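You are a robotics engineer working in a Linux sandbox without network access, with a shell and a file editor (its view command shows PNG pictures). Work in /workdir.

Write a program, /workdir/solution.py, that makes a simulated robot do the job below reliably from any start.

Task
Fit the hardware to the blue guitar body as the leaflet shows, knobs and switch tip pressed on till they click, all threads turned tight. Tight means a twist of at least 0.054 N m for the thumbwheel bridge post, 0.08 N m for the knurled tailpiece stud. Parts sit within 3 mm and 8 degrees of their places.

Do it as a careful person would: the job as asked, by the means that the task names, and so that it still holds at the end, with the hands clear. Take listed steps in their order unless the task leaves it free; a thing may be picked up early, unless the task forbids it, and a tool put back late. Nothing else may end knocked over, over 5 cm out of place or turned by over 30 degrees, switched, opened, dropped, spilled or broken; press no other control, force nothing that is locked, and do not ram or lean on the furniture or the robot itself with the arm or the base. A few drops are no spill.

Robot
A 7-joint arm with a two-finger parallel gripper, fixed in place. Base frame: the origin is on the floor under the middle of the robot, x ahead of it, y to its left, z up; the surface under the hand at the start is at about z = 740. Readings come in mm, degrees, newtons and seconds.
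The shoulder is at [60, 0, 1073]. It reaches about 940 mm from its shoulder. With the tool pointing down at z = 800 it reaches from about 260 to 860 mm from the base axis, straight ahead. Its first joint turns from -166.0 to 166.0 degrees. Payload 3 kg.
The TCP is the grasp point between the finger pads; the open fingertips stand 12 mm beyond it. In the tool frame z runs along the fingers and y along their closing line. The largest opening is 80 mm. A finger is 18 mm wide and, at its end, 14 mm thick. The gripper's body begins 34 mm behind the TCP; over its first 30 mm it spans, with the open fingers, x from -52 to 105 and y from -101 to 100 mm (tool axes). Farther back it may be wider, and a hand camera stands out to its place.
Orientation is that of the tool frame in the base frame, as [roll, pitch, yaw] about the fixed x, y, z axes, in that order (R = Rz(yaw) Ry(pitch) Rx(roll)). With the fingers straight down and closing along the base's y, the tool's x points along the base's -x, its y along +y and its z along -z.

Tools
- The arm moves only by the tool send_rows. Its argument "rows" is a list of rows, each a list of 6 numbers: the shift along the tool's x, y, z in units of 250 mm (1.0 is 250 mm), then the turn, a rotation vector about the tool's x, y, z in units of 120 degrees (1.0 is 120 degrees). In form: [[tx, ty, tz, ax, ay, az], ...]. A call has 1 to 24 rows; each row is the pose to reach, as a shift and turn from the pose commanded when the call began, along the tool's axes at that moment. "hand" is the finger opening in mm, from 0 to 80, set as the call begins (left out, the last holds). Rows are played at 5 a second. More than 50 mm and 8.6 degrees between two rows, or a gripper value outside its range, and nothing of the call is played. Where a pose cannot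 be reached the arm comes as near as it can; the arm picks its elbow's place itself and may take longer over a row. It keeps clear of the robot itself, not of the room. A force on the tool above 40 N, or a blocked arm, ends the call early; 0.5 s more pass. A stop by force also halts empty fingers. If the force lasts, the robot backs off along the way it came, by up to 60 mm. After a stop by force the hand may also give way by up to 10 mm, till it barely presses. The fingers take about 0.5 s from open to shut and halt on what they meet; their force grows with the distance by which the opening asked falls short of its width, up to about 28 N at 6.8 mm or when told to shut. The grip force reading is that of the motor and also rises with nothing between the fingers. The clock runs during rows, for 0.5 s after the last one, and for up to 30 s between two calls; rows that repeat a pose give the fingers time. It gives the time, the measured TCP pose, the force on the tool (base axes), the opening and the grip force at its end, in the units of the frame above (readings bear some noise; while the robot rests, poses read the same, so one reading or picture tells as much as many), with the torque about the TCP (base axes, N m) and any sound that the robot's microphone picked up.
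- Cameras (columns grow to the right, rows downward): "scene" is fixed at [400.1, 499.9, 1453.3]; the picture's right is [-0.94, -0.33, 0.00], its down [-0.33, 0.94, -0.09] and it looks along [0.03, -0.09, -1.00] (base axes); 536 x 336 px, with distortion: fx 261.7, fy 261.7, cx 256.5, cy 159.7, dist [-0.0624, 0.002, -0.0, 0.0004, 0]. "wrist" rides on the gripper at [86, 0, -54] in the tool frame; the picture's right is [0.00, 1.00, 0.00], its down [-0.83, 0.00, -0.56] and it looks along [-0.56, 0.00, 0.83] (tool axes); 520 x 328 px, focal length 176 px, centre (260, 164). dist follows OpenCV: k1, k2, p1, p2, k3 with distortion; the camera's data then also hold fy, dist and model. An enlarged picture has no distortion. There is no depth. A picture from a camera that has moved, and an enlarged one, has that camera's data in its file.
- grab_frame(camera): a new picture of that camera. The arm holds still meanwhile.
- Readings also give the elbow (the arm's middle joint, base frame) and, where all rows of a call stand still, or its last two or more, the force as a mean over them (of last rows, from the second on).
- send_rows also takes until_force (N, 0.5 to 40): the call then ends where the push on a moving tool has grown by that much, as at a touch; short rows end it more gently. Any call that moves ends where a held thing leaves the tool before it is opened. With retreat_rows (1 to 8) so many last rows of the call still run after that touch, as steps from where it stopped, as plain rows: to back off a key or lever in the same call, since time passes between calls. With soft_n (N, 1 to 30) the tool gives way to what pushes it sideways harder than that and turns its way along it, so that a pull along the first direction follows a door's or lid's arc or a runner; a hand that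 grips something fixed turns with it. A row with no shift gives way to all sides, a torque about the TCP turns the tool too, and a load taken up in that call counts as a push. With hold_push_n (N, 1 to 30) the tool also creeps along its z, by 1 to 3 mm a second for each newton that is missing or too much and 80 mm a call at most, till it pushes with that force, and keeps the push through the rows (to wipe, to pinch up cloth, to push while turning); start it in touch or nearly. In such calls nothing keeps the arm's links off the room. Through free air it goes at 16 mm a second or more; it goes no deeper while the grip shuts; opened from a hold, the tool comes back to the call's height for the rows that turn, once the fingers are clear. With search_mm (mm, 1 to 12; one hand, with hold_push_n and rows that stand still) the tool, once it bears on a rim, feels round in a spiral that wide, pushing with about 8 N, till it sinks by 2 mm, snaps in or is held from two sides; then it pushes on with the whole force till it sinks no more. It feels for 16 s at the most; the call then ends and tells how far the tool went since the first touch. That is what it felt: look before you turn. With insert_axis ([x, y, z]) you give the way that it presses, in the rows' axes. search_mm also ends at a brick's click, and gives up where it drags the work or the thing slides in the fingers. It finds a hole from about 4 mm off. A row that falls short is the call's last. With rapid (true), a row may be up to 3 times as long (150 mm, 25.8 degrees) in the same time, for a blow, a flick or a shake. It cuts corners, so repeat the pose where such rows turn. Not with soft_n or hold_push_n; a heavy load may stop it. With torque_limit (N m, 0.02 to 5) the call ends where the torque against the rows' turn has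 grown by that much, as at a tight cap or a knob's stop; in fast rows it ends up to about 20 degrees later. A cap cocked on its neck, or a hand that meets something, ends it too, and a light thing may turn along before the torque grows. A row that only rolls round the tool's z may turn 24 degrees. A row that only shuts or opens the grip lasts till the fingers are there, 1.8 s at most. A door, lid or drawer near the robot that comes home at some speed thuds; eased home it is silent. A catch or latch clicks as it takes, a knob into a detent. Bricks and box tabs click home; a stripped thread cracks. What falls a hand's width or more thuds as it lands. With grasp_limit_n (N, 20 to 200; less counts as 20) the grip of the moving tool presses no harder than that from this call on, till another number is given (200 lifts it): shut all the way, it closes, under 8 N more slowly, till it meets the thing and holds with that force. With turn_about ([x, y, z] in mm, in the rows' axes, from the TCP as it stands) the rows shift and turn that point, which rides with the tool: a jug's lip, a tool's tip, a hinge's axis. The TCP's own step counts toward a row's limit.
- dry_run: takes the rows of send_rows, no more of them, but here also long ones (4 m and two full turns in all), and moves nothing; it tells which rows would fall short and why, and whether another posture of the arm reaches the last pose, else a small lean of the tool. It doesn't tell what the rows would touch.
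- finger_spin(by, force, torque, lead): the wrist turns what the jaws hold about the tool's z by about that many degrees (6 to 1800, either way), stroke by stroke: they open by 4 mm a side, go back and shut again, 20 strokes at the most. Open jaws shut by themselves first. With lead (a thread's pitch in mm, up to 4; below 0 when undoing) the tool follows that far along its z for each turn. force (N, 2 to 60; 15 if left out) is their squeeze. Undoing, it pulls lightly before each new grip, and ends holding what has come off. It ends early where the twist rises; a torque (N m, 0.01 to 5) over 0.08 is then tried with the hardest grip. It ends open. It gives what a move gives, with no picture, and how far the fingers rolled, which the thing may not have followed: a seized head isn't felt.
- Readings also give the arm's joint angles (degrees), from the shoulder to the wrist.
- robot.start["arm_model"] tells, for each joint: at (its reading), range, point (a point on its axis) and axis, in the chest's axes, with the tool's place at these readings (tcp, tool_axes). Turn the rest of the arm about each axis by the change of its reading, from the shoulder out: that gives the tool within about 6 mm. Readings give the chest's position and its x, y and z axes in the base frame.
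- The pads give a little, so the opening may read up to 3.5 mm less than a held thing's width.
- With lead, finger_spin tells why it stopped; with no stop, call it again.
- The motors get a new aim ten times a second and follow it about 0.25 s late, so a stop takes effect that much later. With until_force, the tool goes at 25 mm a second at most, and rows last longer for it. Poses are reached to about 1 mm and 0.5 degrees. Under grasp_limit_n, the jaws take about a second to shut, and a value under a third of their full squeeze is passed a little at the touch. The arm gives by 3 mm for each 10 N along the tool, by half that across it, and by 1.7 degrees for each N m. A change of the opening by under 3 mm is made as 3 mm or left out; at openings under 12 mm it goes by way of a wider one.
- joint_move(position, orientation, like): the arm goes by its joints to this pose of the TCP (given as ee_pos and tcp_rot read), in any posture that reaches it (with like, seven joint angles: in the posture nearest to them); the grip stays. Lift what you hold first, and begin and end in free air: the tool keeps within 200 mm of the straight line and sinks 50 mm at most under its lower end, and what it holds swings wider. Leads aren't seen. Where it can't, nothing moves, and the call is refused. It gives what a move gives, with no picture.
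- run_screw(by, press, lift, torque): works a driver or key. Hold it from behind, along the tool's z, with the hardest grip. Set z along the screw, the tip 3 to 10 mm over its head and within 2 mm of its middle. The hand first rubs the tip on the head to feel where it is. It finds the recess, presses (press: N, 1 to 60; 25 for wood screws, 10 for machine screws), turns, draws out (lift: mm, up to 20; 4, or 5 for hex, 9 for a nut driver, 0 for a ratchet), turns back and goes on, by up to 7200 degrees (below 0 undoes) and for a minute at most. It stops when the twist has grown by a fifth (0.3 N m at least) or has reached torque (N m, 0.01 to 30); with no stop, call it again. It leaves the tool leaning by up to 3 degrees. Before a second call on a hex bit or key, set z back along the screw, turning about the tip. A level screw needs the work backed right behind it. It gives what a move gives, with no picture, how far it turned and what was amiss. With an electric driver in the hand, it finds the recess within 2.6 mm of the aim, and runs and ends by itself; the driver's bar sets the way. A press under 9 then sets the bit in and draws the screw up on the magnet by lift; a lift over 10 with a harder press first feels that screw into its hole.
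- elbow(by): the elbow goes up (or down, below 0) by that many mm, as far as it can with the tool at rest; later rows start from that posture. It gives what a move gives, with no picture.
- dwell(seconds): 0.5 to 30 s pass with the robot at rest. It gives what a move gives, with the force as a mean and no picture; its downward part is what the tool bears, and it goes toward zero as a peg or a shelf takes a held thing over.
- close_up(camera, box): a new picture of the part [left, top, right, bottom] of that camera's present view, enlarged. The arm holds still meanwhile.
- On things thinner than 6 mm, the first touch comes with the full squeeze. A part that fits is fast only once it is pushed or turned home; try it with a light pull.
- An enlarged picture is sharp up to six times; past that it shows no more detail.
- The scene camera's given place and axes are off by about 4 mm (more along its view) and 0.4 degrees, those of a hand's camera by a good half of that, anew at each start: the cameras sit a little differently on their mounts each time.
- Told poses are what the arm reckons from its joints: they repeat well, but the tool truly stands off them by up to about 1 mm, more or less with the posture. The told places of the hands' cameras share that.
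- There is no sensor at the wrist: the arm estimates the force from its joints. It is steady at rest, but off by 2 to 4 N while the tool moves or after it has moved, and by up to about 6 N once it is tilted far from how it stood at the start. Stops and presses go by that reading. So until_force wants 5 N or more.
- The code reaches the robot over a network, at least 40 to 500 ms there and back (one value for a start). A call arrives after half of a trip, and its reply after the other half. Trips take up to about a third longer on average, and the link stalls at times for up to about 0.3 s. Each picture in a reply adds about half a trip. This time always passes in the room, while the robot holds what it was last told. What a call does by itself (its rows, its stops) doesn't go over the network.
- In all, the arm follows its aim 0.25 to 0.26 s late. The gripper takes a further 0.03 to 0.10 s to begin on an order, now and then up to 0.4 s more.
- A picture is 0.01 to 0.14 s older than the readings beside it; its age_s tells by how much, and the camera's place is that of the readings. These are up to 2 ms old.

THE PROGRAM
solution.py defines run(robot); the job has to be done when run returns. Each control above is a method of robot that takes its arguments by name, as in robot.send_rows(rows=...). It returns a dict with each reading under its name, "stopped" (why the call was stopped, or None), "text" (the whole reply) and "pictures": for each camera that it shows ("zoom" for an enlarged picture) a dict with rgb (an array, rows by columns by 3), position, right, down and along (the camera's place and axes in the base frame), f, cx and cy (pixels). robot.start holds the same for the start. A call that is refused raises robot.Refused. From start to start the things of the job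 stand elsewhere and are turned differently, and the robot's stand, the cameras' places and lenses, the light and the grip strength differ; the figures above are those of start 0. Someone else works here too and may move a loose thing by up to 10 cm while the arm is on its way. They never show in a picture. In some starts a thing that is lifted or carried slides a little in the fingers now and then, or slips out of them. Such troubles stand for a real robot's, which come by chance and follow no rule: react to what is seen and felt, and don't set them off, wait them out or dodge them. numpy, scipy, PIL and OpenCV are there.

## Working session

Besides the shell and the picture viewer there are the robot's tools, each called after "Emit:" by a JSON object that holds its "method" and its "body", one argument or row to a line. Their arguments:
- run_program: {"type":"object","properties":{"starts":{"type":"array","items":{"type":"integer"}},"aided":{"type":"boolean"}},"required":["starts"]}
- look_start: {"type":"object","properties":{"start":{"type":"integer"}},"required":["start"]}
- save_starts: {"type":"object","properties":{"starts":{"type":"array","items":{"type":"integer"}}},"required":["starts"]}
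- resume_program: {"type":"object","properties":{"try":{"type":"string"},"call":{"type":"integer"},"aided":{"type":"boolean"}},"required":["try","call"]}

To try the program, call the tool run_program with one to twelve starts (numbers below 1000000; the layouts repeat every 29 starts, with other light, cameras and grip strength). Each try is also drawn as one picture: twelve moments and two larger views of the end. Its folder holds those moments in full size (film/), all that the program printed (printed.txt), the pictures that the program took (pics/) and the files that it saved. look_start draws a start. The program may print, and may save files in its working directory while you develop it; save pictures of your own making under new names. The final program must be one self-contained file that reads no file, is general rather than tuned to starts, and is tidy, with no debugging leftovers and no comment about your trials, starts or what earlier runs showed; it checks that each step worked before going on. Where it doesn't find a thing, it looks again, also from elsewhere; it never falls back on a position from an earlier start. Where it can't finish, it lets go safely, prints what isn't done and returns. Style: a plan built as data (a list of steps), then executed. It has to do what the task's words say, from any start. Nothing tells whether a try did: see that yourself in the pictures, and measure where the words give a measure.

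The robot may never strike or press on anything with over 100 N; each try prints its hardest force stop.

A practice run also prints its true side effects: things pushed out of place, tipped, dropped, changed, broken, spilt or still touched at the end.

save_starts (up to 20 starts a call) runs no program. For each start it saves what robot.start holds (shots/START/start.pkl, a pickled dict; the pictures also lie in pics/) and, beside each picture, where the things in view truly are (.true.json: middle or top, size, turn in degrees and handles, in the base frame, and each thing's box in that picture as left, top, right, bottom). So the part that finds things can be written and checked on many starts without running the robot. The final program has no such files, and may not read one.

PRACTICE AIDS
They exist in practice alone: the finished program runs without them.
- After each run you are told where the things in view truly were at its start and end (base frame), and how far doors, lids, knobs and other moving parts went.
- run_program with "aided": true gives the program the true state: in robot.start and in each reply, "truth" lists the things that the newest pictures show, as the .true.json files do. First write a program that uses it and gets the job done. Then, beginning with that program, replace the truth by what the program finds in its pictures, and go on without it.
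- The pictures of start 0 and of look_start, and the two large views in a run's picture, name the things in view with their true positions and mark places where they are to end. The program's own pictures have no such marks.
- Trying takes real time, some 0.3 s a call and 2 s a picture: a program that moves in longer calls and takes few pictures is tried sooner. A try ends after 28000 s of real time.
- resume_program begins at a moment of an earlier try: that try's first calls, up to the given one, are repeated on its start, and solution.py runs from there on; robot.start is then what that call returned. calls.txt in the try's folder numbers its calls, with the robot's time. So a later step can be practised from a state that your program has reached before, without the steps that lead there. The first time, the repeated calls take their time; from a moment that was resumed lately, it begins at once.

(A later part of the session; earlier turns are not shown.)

View /tmp/a.png

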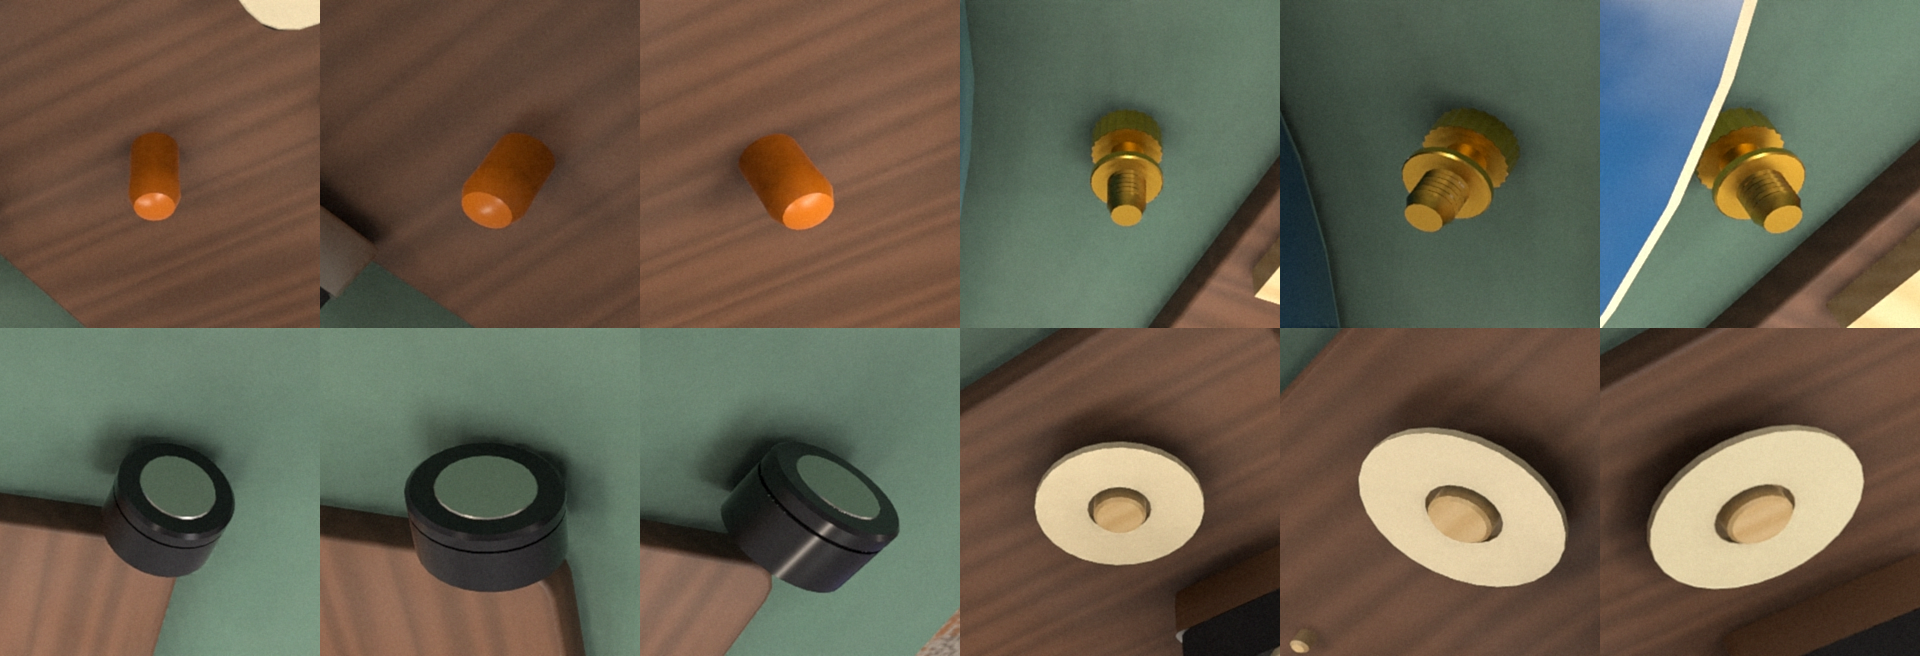

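```bash
cd /workdir && ls -la . src dev runs && cat src/10_geometry.py
```

```text
.:
total 72
drwxr-xr-x  8 agent agent  4096 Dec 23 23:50 .
drwxr-xr-x 22 root  root   4096 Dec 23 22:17 ..
drwxr-xr-x  2 agent agent  4096 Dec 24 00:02 dev
drwxr-xr-x  2 agent agent  4096 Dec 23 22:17 pics
drwxr-xr-x 12 agent agent  4096 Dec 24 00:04 runs
drwxr-xr-x 22 agent agent  4096 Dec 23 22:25 shots
-rw-r--r--  1 agent agent 33323 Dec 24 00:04 solution.py
drwxr-xr-x  2 agent agent  4096 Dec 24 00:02 src
drwxr-xr-x  3 agent agent  4096 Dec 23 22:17 start0

dev:
total 40
drwxr-xr-x 2 agent agent 4096 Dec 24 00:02 .
drwxr-xr-x 8 agent agent 4096 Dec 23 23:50 ..
-rw-r--r-- 1 agent agent 2962 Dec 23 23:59 ba.py
-rw-r--r-- 1 agent agent 1261 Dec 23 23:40 base0.py
-rw-r--r-- 1 agent agent 3403 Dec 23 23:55 collect.py
-rw-r--r-- 1 agent agent 1682 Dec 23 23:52 devrun.py
-rw-r--r-- 1 agent agent 3079 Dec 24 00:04 exp1.py
-rw-r--r-- 1 agent agent 1037 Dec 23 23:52 lib.py
-rw-r--r-- 1 agent agent  774 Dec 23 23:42 pio.py
-rw-r--r-- 1 agent agent  652 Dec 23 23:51 truth.py

runs:
total 48
drwxr-xr-x 12 agent agent 4096 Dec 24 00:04 .
drwxr-xr-x  8 agent agent 4096 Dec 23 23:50 ..
drwxr-xr-x  4 agent agent 4096 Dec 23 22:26 002_start0
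drwxr-xr-x  4 agent agent 4096 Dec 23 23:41 003_start0
drwxr-xr-x  4 agent agent 4096 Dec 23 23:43 004_start0
drwxr-xr-x  4 agent agent 4096 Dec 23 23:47 005_start0
drwxr-xr-x  4 agent agent 4096 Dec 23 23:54 006_start1
drwxr-xr-x  4 agent agent 4096 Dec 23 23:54 006_start2
drwxr-xr-x  4 agent agent 4096 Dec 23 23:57 007_start13
drwxr-xr-x  4 agent agent 4096 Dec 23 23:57 007_start2
drwxr-xr-x  4 agent agent 4096 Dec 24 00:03 008_start2
drwxr-xr-x  4 agent agent 4096 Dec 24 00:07 009_start2

src:
total 44
drwxr-xr-x 2 agent agent  4096 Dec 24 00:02 .
drwxr-xr-x 8 agent agent  4096 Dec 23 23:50 ..
-rw-r--r-- 1 agent agent  7178 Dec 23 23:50 10_geometry.py
-rw-r--r-- 1 agent agent  4128 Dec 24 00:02 20_models.py
-rw-r--r-- 1 agent agent 10390 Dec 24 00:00 30_vision.py
-rw-r--r-- 1 agent agent  6866 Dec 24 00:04 50_arm.py
import itertools

import cv2
import numpy as np
from scipy import ndimage
from scipy.spatial import ConvexHull
from scipy.spatial.transform import Rotation

# ---------------------------------------------------------------------------
# Geometry: poses are 4 x 4 matrices, lengths are mm, angles are degrees.
# ---------------------------------------------------------------------------

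X, Y, Z = np.eye(3)


def pose(at=(0, 0, 0), axes=np.eye(3)):
    matrix = np.eye(4)
    matrix[:3, :3], matrix[:3, 3] = axes, at
    return matrix


def shift(x=0.0, y=0.0, z=0.0):
    return pose((x, y, z))


def turn(axis, degrees=1.0):
    return pose(axes=Rotation.from_rotvec(np.asarray(axis, float) * degrees, degrees=True).as_matrix())


def inverse(matrix):
    return pose(-matrix[:3, :3].T @ matrix[:3, 3], matrix[:3, :3].T)


def apply(matrix, points):
    return np.asarray(points, float) @ matrix[:3, :3].T + matrix[:3, 3]


def rotation_vector(matrix):
    return Rotation.from_matrix(matrix[:3, :3]).as_rotvec(degrees=True)


def unit(vectors):
    return vectors / np.maximum(np.linalg.norm(vectors, axis=-1, keepdims=True), 1e-9)


def angle_between(a, b):
    return float(np.degrees(np.arccos(np.clip(unit(a) @ unit(b), -1, 1))))


def heading(vector):
    return float(np.degrees(np.arctan2(vector[1], vector[0])))


def tilt_of(matrix):
    return angle_between(matrix[:3, 2], Z)


def swing(start, end):
    """The shortest turn that takes one direction to another."""
    axis = np.cross(start, end)
    if np.linalg.norm(axis) < 1e-6:
        axis = np.cross(start, X if abs(start[0]) < 0.9 else Y)
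    return turn(unit(axis), angle_between(start, end))


def circle(radius, x=0.0, y=0.0, sides=None, phase=0.0):
    sides = sides or (16 if radius < 4.2 else 32)
    angles = np.radians(phase) + np.arange(sides) * 2 * np.pi / sides
    return np.c_[x + radius * np.cos(angles), y + radius * np.sin(angles)]


def rectangle(width, length, corner=0.0, x=0.0, y=0.0):
    steps = np.linspace(0, 90, 9 if corner > 4 else 5) if corner else [45]
    return np.array([(x + sx * (width / 2 - corner) + corner * np.cos(np.radians(90 * k + a)),
                      y + sy * (length / 2 - corner) + corner * np.sin(np.radians(90 * k + a)))
                     for k, (sx, sy) in enumerate([(1, 1), (-1, 1), (-1, -1), (1, -1)]) for a in steps])


def level(outline, z):
    return np.c_[outline, np.full(len(outline), float(z))]


def slab(outline, bottom, top):
    return np.vstack([level(outline, bottom), level(outline, top)])


def lathe(*profile, x=0.0, y=0.0):
    """A convex body of revolution from (radius, height) pairs."""
    sides = len(circle(max(radius for radius, _ in profile)))
    return np.vstack([level(circle(radius, x, y, sides), z) for radius, z in profile])


class Solid:
    """A convex piece of one material."""

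    def __init__(self, points, material=None):
        self.points, self.material = np.asarray(points, float), material
        self.hull = ConvexHull(self.points)
        self.planes = np.unique(np.round(self.hull.equations, 6), axis=0)
        self.centre = (self.points.min(0) + self.points.max(0)) / 2
        self.radius = np.linalg.norm(self.points - self.centre, axis=1).max()

    def depth_of(self, points):
        """How far each point lies inside (negative: outside)."""
        return -(points @ self.planes[:, :3].T + self.planes[:, 3]).max(1)

    def hides(self, points, eye, slack=0.15):
        """Which points the piece covers when seen from the eye."""
        rays = eye - points
        near = np.linalg.norm(np.cross(unit(rays), self.centre - points), axis=1) < self.radius
        height = points[near] @ self.planes[:, :3].T + self.planes[:, 3] + slack
        rate = rays[near] @ self.planes[:, :3].T
        crossing = -height / np.where(np.abs(rate) < 1e-9, 1e-9, rate)
        enter = np.where(rate <= -1e-9, crossing, 0).max(1, initial=0)
        leave = np.where(rate > -1e-9, crossing, 1).min(1, initial=1)
        near[near] = enter < leave
        return near


class Shape:
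    """Convex solids and flat markings, sampled along their edges and over their faces."""

    def __init__(self, solids, markings=(), spacing=1.37):
        self.solids = [Solid(*solid) for solid in solids]
        self.markings = markings
        segments = [segment for solid in self.solids for segment in self._edges(solid)]
        for outline, normal, _ in markings:
            segments += [(a, b, normal, normal, True) for a, b in zip(outline, np.roll(outline, 1, 0))]
        samples = []
        for a, b, first, second, sharp in segments:
            length = np.linalg.norm(b - a)
            count = int(np.ceil(length / spacing))
            samples += [(*(a + (b - a) * (k + 0.5) / count), *((b - a) / length), *first, *second,
                         sharp, length / count) for k in range(count)]
        samples = np.array(samples)
        at, first, second = samples[:, :3], samples[:, 6:9], samples[:, 9:12]
        outward, across = 0.1 * unit(first + second), 0.1 * unit(first - second)
        buried = self.contains(at + outward + 2 * across) & self.contains(at + outward - 2 * across)
        seam = ~self.contains(at + outward) & (self.contains(at + across) | self.contains(at - across))
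        samples = samples[~buried & ~seam]
        self.at, self.tangent = samples[:, :3], samples[:, 3:6]
        self.first, self.second = samples[:, 6:9], samples[:, 9:12]
        self.sharp, self.length = samples[:, 12] > 0, samples[:, 13]
        self.corners = np.vstack([solid.points for solid in self.solids] + [m[0] for m in markings])
        self.centre = (self.corners.min(0) + self.corners.max(0)) / 2
        self.radius = np.linalg.norm(self.corners - self.centre, axis=1).max()

    @staticmethod
    def _edges(solid):
        hull, edges = solid.hull, {}
        for face, (corners, neighbours) in enumerate(zip(hull.simplices, hull.neighbors)):
            for k, other in enumerate(neighbours):
                first, second = hull.equations[face, :3], hull.equations[other, :3]
                if face < other and first @ second < 0.9999:
                    a, b = sorted(np.delete(corners, k))
                    if np.linalg.norm(solid.points[a] - solid.points[b]) > 1e-3:
                        edges[a, b] = (solid.points[a], solid.points[b], first, second, first @ second < 0.85)
        return [edges[key] for key in sorted(edges)]

    def contains(self, points):
        inside = np.zeros(len(points), bool)
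        for solid in self.solids:
            inside |= solid.depth_of(points) > 0.005
        return inside

    def hides(self, points, eye):
        hidden = np.zeros(len(points), bool)
        for solid in self.solids:
            hidden |= solid.hides(points, eye)
        return hidden

    def visible_edges(self, eye):
        """Indices of the edge samples that show from an eye point in the shape's frame."""
        rays = eye - self.at
        first, second = (rays * self.first).sum(1) > 0, (rays * self.second).sum(1) > 0
        chosen = np.flatnonzero((first != second) | (self.sharp & first))
        return chosen[~self.hides(self.at[chosen], eye)]
```

```bash
cd /workdir && cat src/20_models.py src/30_vision.py
```

```text
# ---------------------------------------------------------------------------
# What the things look like. A part's frame has z up and its origin under its middle.
# ---------------------------------------------------------------------------

def humbucker(colour):
    solids = [(slab(rectangle(38, 70, 2), 0, 10), "chrome"), (slab(rectangle(37.5, 69.5, 5), 10, 25.5), "black")]
    solids += [(slab(rectangle(18.8, 69.6, 9.39, x=x), 25.5, 27.3), colour) for x in (-9.5, 9.5)]
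    poles = [(level(circle(2.2, x, 10.2 * k - 25.5), 27.6), Z, "chrome") for x in (-9.5, 9.5) for k in range(6)]
    return Shape(solids, poles)


def pickup_ring():
    rim = rectangle(49, 91, 2.5)
    solids = []
    for side in (1, -1):
        end = np.vstack([rim[rim[:, 1] * side > 0], [[24.5, 36.2 * side], [-24.5, 36.2 * side]]])
        solids += [(slab(end, 0, 7), "cream"), (slab(rectangle(4.5, 72.4, x=22.25 * side), 0, 7), "cream")]
    return Shape(solids)


def bridge_post():
    return Shape([(lathe((2.3, 0), (2.3, 7)), "chrome"), (lathe((8.25, 7), (8.25, 11)), "chrome"),
                  (lathe((2, 11), (2, 23), (1.1, 24)), "chrome")])


def tailpiece_stud():
    return Shape([(lathe((3.8, 0), (3.8, 8)), "gold"), (lathe((7.4, 8), (7.4, 9.5)), "gold"),
                  (lathe((3.5, 9.5), (3.5, 16)), "gold"), (lathe((7.35, 16), (7.35, 23.5)), "gold")])


def bridge():
    saddles = [(np.vstack([level(rectangle(8.6, 8, y=y), 9), level(rectangle(0.6, 8, y=y), 12.6)]), "chrome")
               for y in 10.35 * np.arange(6) - 25.9]
    holes = [(level(circle(2.5, 0, y), 9), Z, None) for y in (-37, 37)]
    return Shape([(slab(rectangle(14, 88, 6.99), 0, 9), "chrome"), *saddles], holes)


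def tailpiece():
    """The slots open towards +x."""
    solids = [(np.vstack([slab(rectangle(18, 64), 0, 9.7), level(rectangle(12, 60.4), 12)]), "gold")]
    hook = ([(-9, 32), (9, 32), (9, 34.3), (6, 36.3), (-9, 36.3)], [(-9, 36.3), (-5, 36.3), (-5, 45.7), (-9, 45.7)],
            [(-9, 45.7), (6, 45.7), (9, 47.7), (9, 50.7), (-5, 50.7), (-9, 47.7)])
    return Shape(solids + [(slab(np.array(piece) * (1, side), 2, 6.5), "gold") for piece in hook for side in (1, -1)])


def knob(colour):
    return Shape([(lathe((12.4, 0), (12.4, 13), (11.7, 14)), colour)], [(level(circle(8.1), 14.2), Z, "chrome")])


def switch_washer():
    return Shape([(lathe((16.9, 0), (16.9, 1.6)), "cream")], [(level(circle(6.3), 1.6), Z, None)])


def switch_tip():
    return Shape([(lathe((4.8, 0), (5, 11), (4.2, 15), (2.6, 16.5), (0.8, 17)), "orange")])


def fingers(opening):
    """Both fingers in the tool's frame."""
    def bar(*sections):
        return np.array([(side * half, y + opening / 2, z) for half, inner, outer, z in sections
                         for side in (1, -1) for y in (inner, outer)])
    pieces = [(bar((6.2, 0.01, 8.6, 12), (8.7, 0.01, 8.55, 9.9), (8.8, 0.01, 8, -5.3)), "black"),
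              (bar((6.2, 8.62, 13.3, 12), (8.7, 8.57, 13.35, 9.9), (8.8, 8.02, 13.4, -5.3)), "chrome"),
              (bar((8.6, 6.95, 14.6, -5.32), (10.7, 16.25, 24, -22.5)), "chrome"),
              (bar((10.7, 16.25, 24, -22.52), (10.7, 16.25, 24.2, -34)), "chrome")]
    return Shape([(points * (1, side, 1), material) for points, material in pieces for side in (1, -1)])


# The guitar's frame lies in its top face, with x towards the neck.
BRIDGE_CAVITY, NECK_CAVITY = (-6.5, 0), (88.5, 0)
POST_BUSHINGS, STUD_BUSHINGS = ((-48.5, 37), (-48.5, -37)), ((-96.5, 41), (-96.5, -41))
VOLUME_SHAFTS, TONE_SHAFTS = ((-46.5, -82), (-68.6, -126)), ((-118.5, -82), (-140.6, -122))
SWITCH = (138.5, 93)


def guitar_top():
    markings = [(level(rectangle(40, 72, x=x), 0), Z, None) for x, _ in (BRIDGE_CAVITY, NECK_CAVITY)]
    for bushings, radii in ((POST_BUSHINGS, (2.45, 5.0)), (STUD_BUSHINGS, (3.9, 6.6))):
        markings += [(level(circle(radius, *at), 0.1), Z, None) for at in bushings for radius in radii]
    solids = []
    for x, y in VOLUME_SHAFTS + TONE_SHAFTS:
        solids += [(slab(circle(6.7, x, y, 6), 0, 2), "chrome"), (lathe((2.8, 2), (2.8, 11.2), (2, 12), x=x, y=y), "gold")]
    return Shape(solids, markings)


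# ---------------------------------------------------------------------------
# Pictures, and fitting shapes to their edges.
# ---------------------------------------------------------------------------

class View:
    """A picture with its camera, and the things that may stand in the line of sight."""

    def __init__(self, picture, correction=np.eye(4), screens=()):
        self.rgb = picture["rgb"]
        self.smooth = cv2.GaussianBlur(self.rgb.astype(np.float32), (0, 0), 0.8)
        axes = Rotation.from_matrix(np.c_[picture["right"], picture["down"], picture["along"]]).as_matrix()
        self.told = pose(picture["position"], axes)
        self.camera = self.told @ correction
        self.focal = picture["f"]
        self.middle = np.array([picture["cx"], picture["cy"]]) - 0.5
        self.size = np.array(self.rgb.shape[1::-1])
        self.screens = list(screens)

    @property
    def eye(self):
        return self.camera[:3, 3]

    def project(self, points):
        local = (points - self.eye) @ self.camera[:3, :3]
        depth = np.maximum(local[..., 2], 1.0)
        return self.middle + self.focal * local[..., :2] / depth[..., None], depth

    def rays(self, pixels):
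        flat = (np.asarray(pixels, float) - self.middle) / self.focal
        return np.concatenate([flat, np.ones_like(flat[..., :1])], -1) @ self.camera[:3, :3].T

    def on_level(self, pixels, z):
        rays = self.rays(pixels)
        return self.eye + rays * ((z - self.eye[2]) / np.minimum(rays[..., 2:], -1e-3))

    def inside(self, pixels, margin=2):
        return ((pixels > margin) & (pixels < self.size - 1 - margin)).all(-1)

    def unscreened(self, points, screens=()):
        clear = np.ones(len(points), bool)
        for shape, place in [*self.screens, *screens]:
            back = inverse(place)
            clear &= ~shape.hides(apply(back, points), apply(back, self.eye))
        return clear

    def outline(self, shape, place, screens=()):
        """The shape's visible edge samples: indices, pixels, normals and pixels per mm."""
        chosen = shape.visible_edges(apply(inverse(place), self.eye))
        points = apply(place, shape.at[chosen])
        pixels, depth = self.project(points)
        along = self.project(points + 0.1 * shape.tangent[chosen] @ place[:3, :3].T)[0] - pixels
        scale = self.focal / depth
        keep = self.inside(pixels) & (np.linalg.norm(along, axis=1) > 0.02 * scale)
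        keep[keep] = self.unscreened(points[keep], screens)
        return chosen[keep], pixels[keep], unit(along[keep]) @ [[0, 1], [-1, 0]], scale[keep]

    def contrast(self, pixels, normals, reach):
        """How strongly the colour steps across each sample, at every pixel within reach."""
        steps = np.arange(-reach - 1, reach + 2)[:, None]
        line = pixels[:, None] + steps * normals[:, None]
        side = (normals @ [[0, 1], [-1, 0]])[:, None]
        left, centre, right = (
            cv2.remap(self.smooth, (line + k * side).astype(np.float32), None, cv2.INTER_LINEAR,
                      borderMode=cv2.BORDER_REPLICATE) for k in (-1.5, 0, 1.5))
        colour = (left + centre + right) / 3
        across = np.linalg.norm(colour[:, 2:] - colour[:, :-2], axis=2) / 2
        lengthwise = np.linalg.norm(right - left, axis=2)[:, 1:-1] / 3
        return np.maximum(across - lengthwise, 0) / (colour.mean((1, 2))[:, None] + 40)

    def match(self, shape, place, reach, screens=()):
        """Pairs the shape's edge samples with picture edges up to reach mm away."""
        chosen, pixels, normals, scale = self.outline(shape, place, screens)
        if not len(chosen):
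            return chosen, pixels, normals, scale, np.zeros(0)
        span = int(np.clip(np.ceil(reach * np.median(scale)), 2, 40)) + 1
        contrast = self.contrast(pixels, normals, span)
        before, middle, after = contrast[:, :-2], contrast[:, 1:-1], contrast[:, 2:]
        offsets = np.arange(1 - span, span)
        strength = middle ** 2 / (middle ** 2 + EDGE_CONTRAST ** 2) * ((middle >= before) & (middle >= after))
        best = (strength * np.sqrt(middle) * np.exp(-1.5 * (offsets / span) ** 2)).argmax(1)
        pick = np.arange(len(best)), best
        bend = np.maximum(2 * middle[pick] - before[pick] - after[pick], 1e-9)
        found = offsets[best] + np.clip((after[pick] - before[pick]) / (2 * bend), -0.5, 0.5)
        return chosen, pixels + found[:, None] * normals, normals, scale, strength[pick] * shape.length[chosen]

    def misfit(self, points, found, normals, scale):
        """Distances (mm) from projected points to their matched edges, and gradients by the points."""
        pixels, depth = self.project(points)
        slope = np.c_[normals, -(normals * (pixels - self.middle)).sum(1) / self.focal]
        gradient = slope @ self.camera[:3, :3].T * (self.focal / depth / scale)[:, None]
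        return ((pixels - found) * normals).sum(1) / scale, gradient


EDGE_CONTRAST = 0.04


def nudge(place, step, pivot):
    """Shifts a pose by step[:3] and turns it by the rotation vector step[3:] about a pivot."""
    return pose(pivot + step[:3]) @ turn(step[3:]) @ pose(-pivot) @ place


def fit(shape, place, views, reaches=(2.0, 1.5, 1.0, 0.7, 0.5, 0.4), give=(30, 30, 30, 30, 30, 30), screens=()):
    """Moves a shape onto its edges in the views; give is how freely it shifts and turns (base axes)."""
    start, stiffness = place, np.diag(0.2 / np.square(give))
    for reach in reaches:
        matches = [(view, view.match(shape, place, reach, screens)) for view in views]
        for _ in range(3):
            pivot = apply(place, shape.centre)
            moved = np.r_[pivot - apply(start, shape.centre), rotation_vector(place @ inverse(start))]
            normal, pull = stiffness.copy(), stiffness @ moved
            for view, (chosen, found, normals, scale, weight) in matches:
                points = apply(place, shape.at[chosen])
                error, gradient = view.misfit(points, found, normals, scale)
                rows = np.c_[gradient, np.radians(np.cross(points - pivot, gradient))]
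                weight = weight / (1 + (error / np.maximum(0.5 * reach, 0.7 / scale)) ** 2) ** 2
                normal += rows.T @ (rows * weight[:, None])
                pull += rows.T @ (weight * error)
            place = nudge(place, -np.linalg.solve(normal, pull), pivot)
    return place


def edge_support(shape, place, views, screens=(), slack=0.3):
    """The length of the shape's visible edges that the views bear out, and their whole length."""
    borne = whole = 0.0
    for view in views:
        chosen, found, normals, scale, weight = view.match(shape, place, slack, screens)
        error = view.misfit(apply(place, shape.at[chosen]), found, normals, scale)[0]
        borne += (weight * np.exp(-0.5 * (error / np.maximum(slack, 0.8 / scale)) ** 2)).sum()
        whole += shape.length[chosen].sum()
    return borne, whole


class EdgeMap:
    """A view's edges by direction, widened so that roughly placed shapes can be scored on them."""

    DIRECTIONS = 8

    def __init__(self, view, near, grain):
        self.view = view
        scale = view.focal / view.project(near)[1]
        size = np.round(view.size * min(1.0, 3.0 / grain / scale)).astype(int)
        image = cv2.GaussianBlur(cv2.resize(view.rgb.astype(np.float32), size, interpolation=cv2.INTER_AREA), (0, 0), 0.8)
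        dx, dy = (cv2.Sobel(image, cv2.CV_32F, *order, scale=1 / 8) for order in ((1, 0), (0, 1)))
        xx, xy, yy = (dx * dx).sum(2), (dx * dy).sum(2), (dy * dy).sum(2)
        brightness = cv2.blur(image.mean(2), (5, 5)) + 40
        self.size = np.round(view.size * min(1.0, 1.5 / grain / scale)).astype(int)
        layers = []
        for angle in np.arange(self.DIRECTIONS) * np.pi / self.DIRECTIONS:
            c, s = np.float32(np.cos(angle)), np.float32(np.sin(angle))
            across = np.maximum(c * c * xx + 2 * c * s * xy + s * s * yy, 0)
            contrast = np.maximum(np.sqrt(across) - 1.5 * np.sqrt(np.maximum(xx + yy - across, 0)), 0) / brightness
            layer = contrast ** 2 / (contrast ** 2 + EDGE_CONTRAST ** 2) * (across / (xx + yy + 1e-6))
            layer = cv2.resize(cv2.dilate(layer, np.ones((3, 3))), self.size, interpolation=cv2.INTER_AREA)
            layers.append(cv2.GaussianBlur(layer, (0, 0), 0.6) - 0.3)
        self.layers = np.array(layers)

    def cells(self, pixels):
        return (pixels + 0.5) * self.size / self.view.size - 0.5

    def scores(self, shape, place, offsets):
        """The shape's score at each offset from a place."""
        chosen, pixels, normals, _ = self.view.outline(shape, place)
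        layers = np.round(np.arctan2(normals[:, 1], normals[:, 0]) * self.DIRECTIONS / np.pi).astype(int) % self.DIRECTIONS
        weights = shape.length[chosen]
        centre = apply(place, shape.centre)
        moves = self.cells(self.view.project(centre + offsets)[0]) - self.cells(self.view.project(centre)[0])
        low, high = np.floor(moves.min(0)).astype(int), np.ceil(moves.max(0)).astype(int) + 1
        pad = int(max(np.abs(low).max(), np.abs(high).max())) + 1
        if getattr(self, "pad", -1) < pad:
            self.pad, self.padded = pad, np.pad(self.layers, ((0, 0), (pad, pad), (pad, pad)))
        windows = np.lib.stride_tricks.sliding_window_view(self.padded, (high - low)[::-1], (1, 2))
        column, row = (np.round(self.cells(pixels)).astype(int) + low + self.pad).T
        total = np.tensordot(weights.astype(np.float32), windows[layers, row, column], 1)
        return ndimage.map_coordinates(total, (moves - low).T[::-1], order=1, mode="nearest")


def lattice(reach, step):
    """Offsets out to the given reach along each axis."""
    axes = [np.arange(-np.floor(r / step), np.floor(r / step) + 1) * step for r in reach]
    return np.stack(np.meshgrid(*axes, indexing="ij"), -1).reshape(-1, 3)


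def search(shape, places, views, offsets, grain=1.0, keep=1):
    """The best few of the places, each at its best offset."""
    maps = [EdgeMap(view, apply(places[0], shape.centre), grain) for view in views]
    found = []
    for place in places:
        scores = sum(edges.scores(shape, place, offsets) for edges in maps)
        found.append((scores.max(), pose(offsets[scores.argmax()]) @ place))
    return [place for _, place in sorted(found, key=lambda pair: -pair[0])[:keep]]
```

```bash
cd /workdir && cat src/50_arm.py dev/lib.py dev/pio.py dev/devrun.py dev/truth.py dev/exp1.py
```

```text
# ---------------------------------------------------------------------------
# The arm and its hand camera.
# ---------------------------------------------------------------------------

class Trouble(Exception):
    """A step did not go as it should."""


def upright(yaw, pitch=0.0):
    """The tool pointing down with its camera side towards yaw; a positive pitch raises the camera."""
    return turn(Z, yaw) @ turn(X, 180) @ turn(Y, pitch)


class Kinematics:
    """The arm's joints, from the model that the robot gives."""

    def __init__(self, start):
        model = start["arm_model"]
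        chest = pose(start["chest position"], np.transpose(start["chest axes"]))
        self.rest = np.array(model["at"], float)
        self.low, self.high = np.transpose(model["range"])
        self.points, self.axes = apply(chest, model["point"]), unit(np.array(model["axis"]) @ chest[:3, :3].T)
        self.tool = chest @ pose(model["tcp"], Rotation.from_matrix(np.transpose(model["tool_axes"])).as_matrix())

    def forward(self, joints):
        """The tool's pose, and a point and the direction of each joint's axis."""
        turns = Rotation.from_rotvec(self.axes * (joints - self.rest)[:, None], degrees=True).as_matrix()
        chain, points, axes = np.eye(4), np.empty((7, 3)), np.empty((7, 3))
        for k, (point, axis, rotation) in enumerate(zip(self.points, self.axes, turns)):
            points[k], axes[k] = apply(chain, point), chain[:3, :3] @ axis
            chain = chain @ pose(point - rotation @ point, rotation)
        return chain @ self.tool, points, axes

    def solve(self, target, joints, tidy=0.0, margin=4.0):
        """Joint angles for a tool pose, starting from the given ones; tidy pulls the elbow upright."""
        low, high = self.low + margin, self.high - margin
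        joints = np.clip(np.array(joints, float), low, high)
        for step in range(60):
            tool, points, axes = self.forward(joints)
            error = np.r_[target[:3, 3] - tool[:3, 3], 4 * rotation_vector(target @ inverse(tool))]
            settling = tidy and step < 25
            if np.linalg.norm(error) < 0.5 and not settling:
                return joints
            jacobian = np.vstack([np.radians(np.cross(axes, tool[:3, 3] - points)).T, 4 * axes.T])
            room = np.minimum(joints - low, high - joints)
            outward = (joints - (low + high) / 2) * (jacobian.T @ error) > 0
            free = np.where((room < 1e-6) & outward, 1e-3, 1.0)
            solver = (jacobian * free).T @ np.linalg.inv((jacobian * free) @ jacobian.T + 0.05 * np.eye(6))
            change = solver @ error
            if settling:
                wish = np.sign((low + high) / 2 - joints) * 0.5 * np.maximum(22 - room, 0)
                wish[2] -= tidy * joints[2]
                change += wish - solver @ (jacobian @ wish)
            joints = np.clip(joints + change * min(1.0, 25 / np.abs(change).max()), low, high)
        return None

    def postures(self, target):
        """Ways to hold the tool at a pose with the elbow up."""
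        wrist = target[:3, 3] - 207 * target[:3, 2] - self.points[0]
        if np.linalg.norm(wrist) > 820:
            return
        facing = heading(wrist)
        roll = facing - heading((swing(target[:3, 2], -Z) @ target)[:3, 0]) + 180
        steep = angle_between(target[:3, 2], -Z) > 30
        for twist in (0, 80, -80) if steep else (0,):
            last = (roll - twist / 2 - self.low[6] + 16) % 360 + self.low[6] - 16
            joints = self.solve(target, [facing, 25, 0, 105, twist, 50, last], tidy=0.5)
            if joints is not None and abs(joints[2]) < 60 and abs(joints[0] - facing) < 70:
                yield joints


class Arm:
    """Moves the tool along straight paths and takes pictures."""

    def __init__(self, robot):
        self.robot, self.reading = robot, robot.start
        self.lens = View(robot.start["pictures"]["wrist"])
        self.mount = inverse(self.tool) @ self.lens.told
        self.correction = np.eye(4)
        self.kinematics = Kinematics(robot.start)

    @property
    def joints(self):
        return np.array(self.reading["joint angles"])

    @property
    def tool(self):
        return pose(self.reading["ee_pos"],
                    Rotation.from_euler("xyz", self.reading["tcp_rot"], degrees=True).as_matrix())

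    @property
    def width(self):
        return self.reading["width"]

    @property
    def force(self):
        return np.array(self.reading["contact_force"])

    def call(self, control, **arguments):
        self.reading = getattr(self.robot, control)(**arguments)
        return self.reading

    def rows(self, poses):
        steps = [inverse(self.tool) @ target for target in poses]
        return [[*map(float, step[:3, 3] / 250), *map(float, rotation_vector(step) / 120)] for step in steps]

    @staticmethod
    def line(start, end, stride=45.0, sweep=8.0):
        """Evenly spaced poses from start (left out) to end."""
        offset, rotation = end[:3, 3] - start[:3, 3], rotation_vector(inverse(start) @ end)
        count = int(max(1, np.ceil(np.linalg.norm(offset) / stride), np.ceil(np.linalg.norm(rotation) / sweep)))
        return [pose(offset * k / count) @ start @ turn(rotation, k / count) for k in range(1, count + 1)]

    def follow(self, poses, **options):
        for first in range(0, len(poses), 24):
            if self.call("send_rows", rows=self.rows(poses[first:first + 24]), **options)["stopped"]:
                break
        return self.reading

    def slide(self, target, stride=45.0, **options):
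        return self.follow(self.line(self.tool, target, stride), **options)

    def swing_to(self, target, joints):
        angles = Rotation.from_matrix(target[:3, :3]).as_euler("xyz", degrees=True)
        return self.call("joint_move", position=target[:3, 3].tolist(), orientation=angles.tolist(),
                         like=joints.tolist())

    def open(self, width):
        return self.call("send_rows", rows=[[0.0] * 6], hand=float(width))

    def picture(self, points=None, screens=()):
        """A hand camera picture, enlarged round the given points."""
        if points is None:
            return View(self.robot.grab_frame(camera="wrist")["pictures"]["wrist"], self.correction, screens)
        self.lens.camera = self.tool @ self.mount @ self.correction
        pixels = np.clip(self.lens.project(np.asarray(points, float))[0], 0, self.lens.size)
        share = np.clip((np.ptp(pixels, axis=0) / self.lens.size).max(), 1 / 6, 0.98)
        half = share * self.lens.size / 2
        middle = np.clip((pixels.min(0) + pixels.max(0)) / 2, half, self.lens.size - half)
        box = [int(round(v)) for v in (*(middle - half), *(middle + half))]
        return View(self.robot.close_up(camera="wrist", box=box)["pictures"]["zoom"], self.correction, screens)
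import sys, glob, pickle, time
sys.path.insert(0,'/workdir/dev')
from pio import *
for _f in sorted(glob.glob('/workdir/src/*.py')):
    exec(compile(open(_f).read(),_f,'exec'))
def draw(view, items, zoom=1, color=(255,0,0)):
    im=cv2.resize(view.rgb,None,fx=zoom,fy=zoom,interpolation=cv2.INTER_CUBIC) if zoom!=1 else view.rgb.copy()
    for shape,place in items:
        c,px,n,s=view.outline(shape,place)
        for p in px:
            q=np.round((p+.5)*zoom-.5).astype(int); cv2.circle(im,tuple(int(v) for v in q),1 if zoom>1 else 0,color,-1)
    return im
def ortho(view, frame, xr, yr, res):
    xs=np.arange(xr[0],xr[1],1/res); ys=np.arange(yr[1],yr[0],-1/res)
    G=np.dstack([*np.meshgrid(xs,ys),np.zeros((len(ys),len(xs)))])
    px,_=view.project(apply(frame,G))
    return cv2.remap(view.rgb,px.astype(np.float32),None,cv2.INTER_CUBIC), view.inside(px)
def loadlog(d):
    D=pickle.load(open(glob.glob(f'/workdir/runs/{d}*/log.pkl')[0],'rb'))
    for t,q,r in D['pics']: q['rgb']=cv2.imdecode(q.pop('jpg'),1)
    return D
import json, numpy as np, cv2, glob, os
from PIL import Image
def load(path):
    path=path.rsplit('.',1)[0] if path.endswith(('.png','.json')) else path
    d=json.load(open(path+'.json')); d={k:(np.array(v,float) if isinstance(v,list) else v) for k,v in d.items()}
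    d['rgb']=np.array(Image.open(path+'.png').convert('RGB')); return d
def save(path,im): Image.fromarray(np.clip(im,0,255).astype(np.uint8)).save(path)
def tile(ims,cols):
    H=max(i.shape[0] for i in ims);W=max(i.shape[1] for i in ims); rows=(len(ims)+cols-1)//cols
    out=np.zeros((H*rows,W*cols,3),np.uint8)
    for j,im in enumerate(ims):
        if im.ndim==2: im=np.dstack([im]*3)
        out[(j//cols)*H:(j//cols)*H+im.shape[0],(j%cols)*W:(j%cols)*W+im.shape[1]]=np.clip(im,0,255)
    return out


# ---- dev only ----
import pickle, time
SHORT={'blue guitar body':'BODY','cream humbucker':'hbC','black humbucker':'hbB','pickup ring':'ring','guitar bridge':'bridge','gold tailpiece':'tail','switch washer':'wash','thumbwheel bridge post':'post','knurled tailpiece stud':'stud','gold volume knob':'kG','black tone knob':'kB','switch tip':'tip','hardware leaflet':'leaf','bridge parts board':'bb','pickup parts board':'pb'}
class Spy:
    """wraps the robot: records pictures and truth"""
    def __init__(s,robot):
        s._r=robot; s.start=robot.start; s.Refused=robot.Refused; s.pics=[]; s.tag=''; s.things=[]; s.last=robot.start; s.n=0; s._truth(robot.start)
    def _truth(s,r):
        for t in r.get('truth',[]) or []:
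            t=dict(t,name=SHORT.get(t['name'],t['name']))
            s.things=[u for u in s.things if not(u['name']==t['name'] and np.linalg.norm(np.subtract(u['centre'],t['centre']))<4)]+[t]
    def __getattr__(s,k):
        f=getattr(s._r,k)
        def g(**a):
            r=f(**a); s._truth(r); s.n+=1
            if 'ee_pos' in r: s.last=r
            for p in r.get('pictures',{}).values():
                q=dict(p); q['jpg']=cv2.imencode('.png',q.pop('rgb'))[1]
                s.pics.append((s.tag,q,{k:s.last[k] for k in('ee_pos','tcp_rot','width','joint angles')}))
            return r
        return g
    def dump(s,**k): pickle.dump(dict(pics=s.pics,things=s.things,start={a:b for a,b in s.start.items()},**k),open('log.pkl','wb'))
def brief(r): return ' '.join(f"{k}={r[k]}" for k in r if k not in('pictures','truth','text','chest position','chest axes','arm_model','elbow','joint angles',"joints allow a turn about the tool's z of"))
import json
SHORT={'blue guitar body':'BODY','cream humbucker':'hbC','black humbucker':'hbB','pickup ring':'ring','guitar bridge':'bridge','gold tailpiece':'tail','switch washer':'wash','thumbwheel bridge post':'post','knurled tailpiece stud':'stud','gold volume knob':'kG','black tone knob':'kB','switch tip':'tip','hardware leaflet':'leaf','bridge parts board':'bb','pickup parts board':'pb'}
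def truth0(s):
    T=[]
    for c in ('scene','wrist'):
        for t in json.load(open(f'/workdir/shots/{s}/pics/000_{c}.true.json'))['things']:
            if not any(u['name']==t['name'] and u['centre']==t['centre'] for u in T): T.append(t)
    return T
def calibrate(a):
    V=[]; a.call('dwell',seconds=.5)
    for w in (0,30):
        a.open(w); v=a.picture(apply(a.tool,list(itertools.product((-10,10),(-w/2-20,w/2+20),(-20,14))))); v.camera=a.mount; V.append((v,fingers(max(a.width,0))))
    T=search(V[0][1],[np.eye(4)],[V[0][0]],lattice((7,7,7),.4),.5)[0]
    T=fit(V[0][1],T,[V[0][0]],give=(9,9,9,.01,.01,.01)); T2=fit(V[1][1],T,[V[1][0]],give=(9,9,9,.01,.01,.01),reaches=(.7,.5,.4))
    print('fingers',T[:3,3].round(2),T2[:3,3].round(2))
    a.correction=inverse(a.mount)@inverse(pose((T[:3,3]+T2[:3,3])/2))@a.mount
def run(robot):
    robot=Spy(robot); a=Arm(robot)
    def go(T):
        q=next(a.kinematics.postures(T),None)
        if q is None: print(robot.tag,'no posture'); return False
        a.swing_to(T,q); return True
    def cam_at(c,R): return pose(np.array(c)-R[:3,:3]@a.mount[:3,3],R[:3,:3])
    def box(c,h): return np.array(c)+np.array(list(itertools.product((-h,h),(-h,h),(0,))))
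    b=[t for t in robot.things if t['name']=='BODY'][0]
    B=pose([*b['centre'][:2],784])@turn(Z,b['yaw'])@shift(0,3); yaw=b['yaw']
    go(B@shift(-100,0,110)@upright(270)); robot.tag='fing'; calibrate(a); a.open(0)
    robot.tag='body'; v=a.picture(apply(B,box([-50,0,0],70)))
    B=fit(guitar_top(),B,[v],reaches=(4,3,2,1,.5,.4)); print('body',B[:3,3].round(2),tilt_of(B))
    B=pose(B[:3,3])@turn(Z,heading(B[:3,0]))
    T=B@shift(-90,60,17)@upright(270); go(shift(z=50)@T)
    for stride,f in ((3,6),(1.5,6),(.7,6),(1.5,12)):
        a.slide(T); t=a.reading['t']; r=a.slide(shift(z=-10)@T,stride,until_force=f)
        print(stride,f,'z',round(a.tool[2,3]-B[2,3],2),round(r['t']-t,1),r['contact_force'],r['stopped'])
    a.slide(B@shift(-90,60,13.5)@upright(270))
    for k in range(5):
        r=a.call('send_rows',rows=[[0,0,1/250,0,0,0]]*3); print('z',round(a.tool[2,3]-B[2,3],2),r['contact_force'],r['stopped'])
    a.slide(T)
    r=a.call('send_rows',rows=[[0.]*6]*10,hold_push_n=10); print(r['text'])
    a.slide(shift(z=60)@T)
    for y,pitch,tx,ty,h in ((180,-42,-60,40,45),(180,-55,-60,40,70)):
        T=B@shift(tx,ty,h)@upright(y,pitch)
        if not go(shift(z=50)@T): continue
        a.slide(T); r=a.slide(shift(z=-h)@T,3,until_force=6)
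        print(pitch,'z',round(a.tool[2,3]-B[2,3],2),r['contact_force'],r['torque'],r['stopped'])
        a.slide(shift(z=70)@T)
    a.open(80)
    for nm,c,h in [('switch',apply(B,[138.5,93,8]),22),('tip',[649,142,757],25),('studinv',[201,523,752],22),('knoblying',[113,460,752],25),('post',[265,640,761],22),('stud',[-6,563,752],22),('bridge',[169,642,760],55),('tail',[213,758,754],60),('hb',[558,137,763],50),('wash',[512,80,757],25)]:
        c=np.array(c,float); y=heading(c)+(180 if nm not in('knoblying','bridge') else 250); R=upright(y,-8); e=upright(y)[:3,0]; s=upright(y)[:3,1]; robot.tag=nm
        z=max(c[2]+135,900); go(cam_at([c[0],c[1],z],R))
        for dx,dy in((10,0),(150,0),(110,110),(110,-110)):
            a.slide(cam_at(np.array([c[0],c[1],z])+e*dx+s*dy,R)); a.call('dwell',seconds=.5); a.picture(box(c,h))
    robot.dump(corr=a.correction)
```

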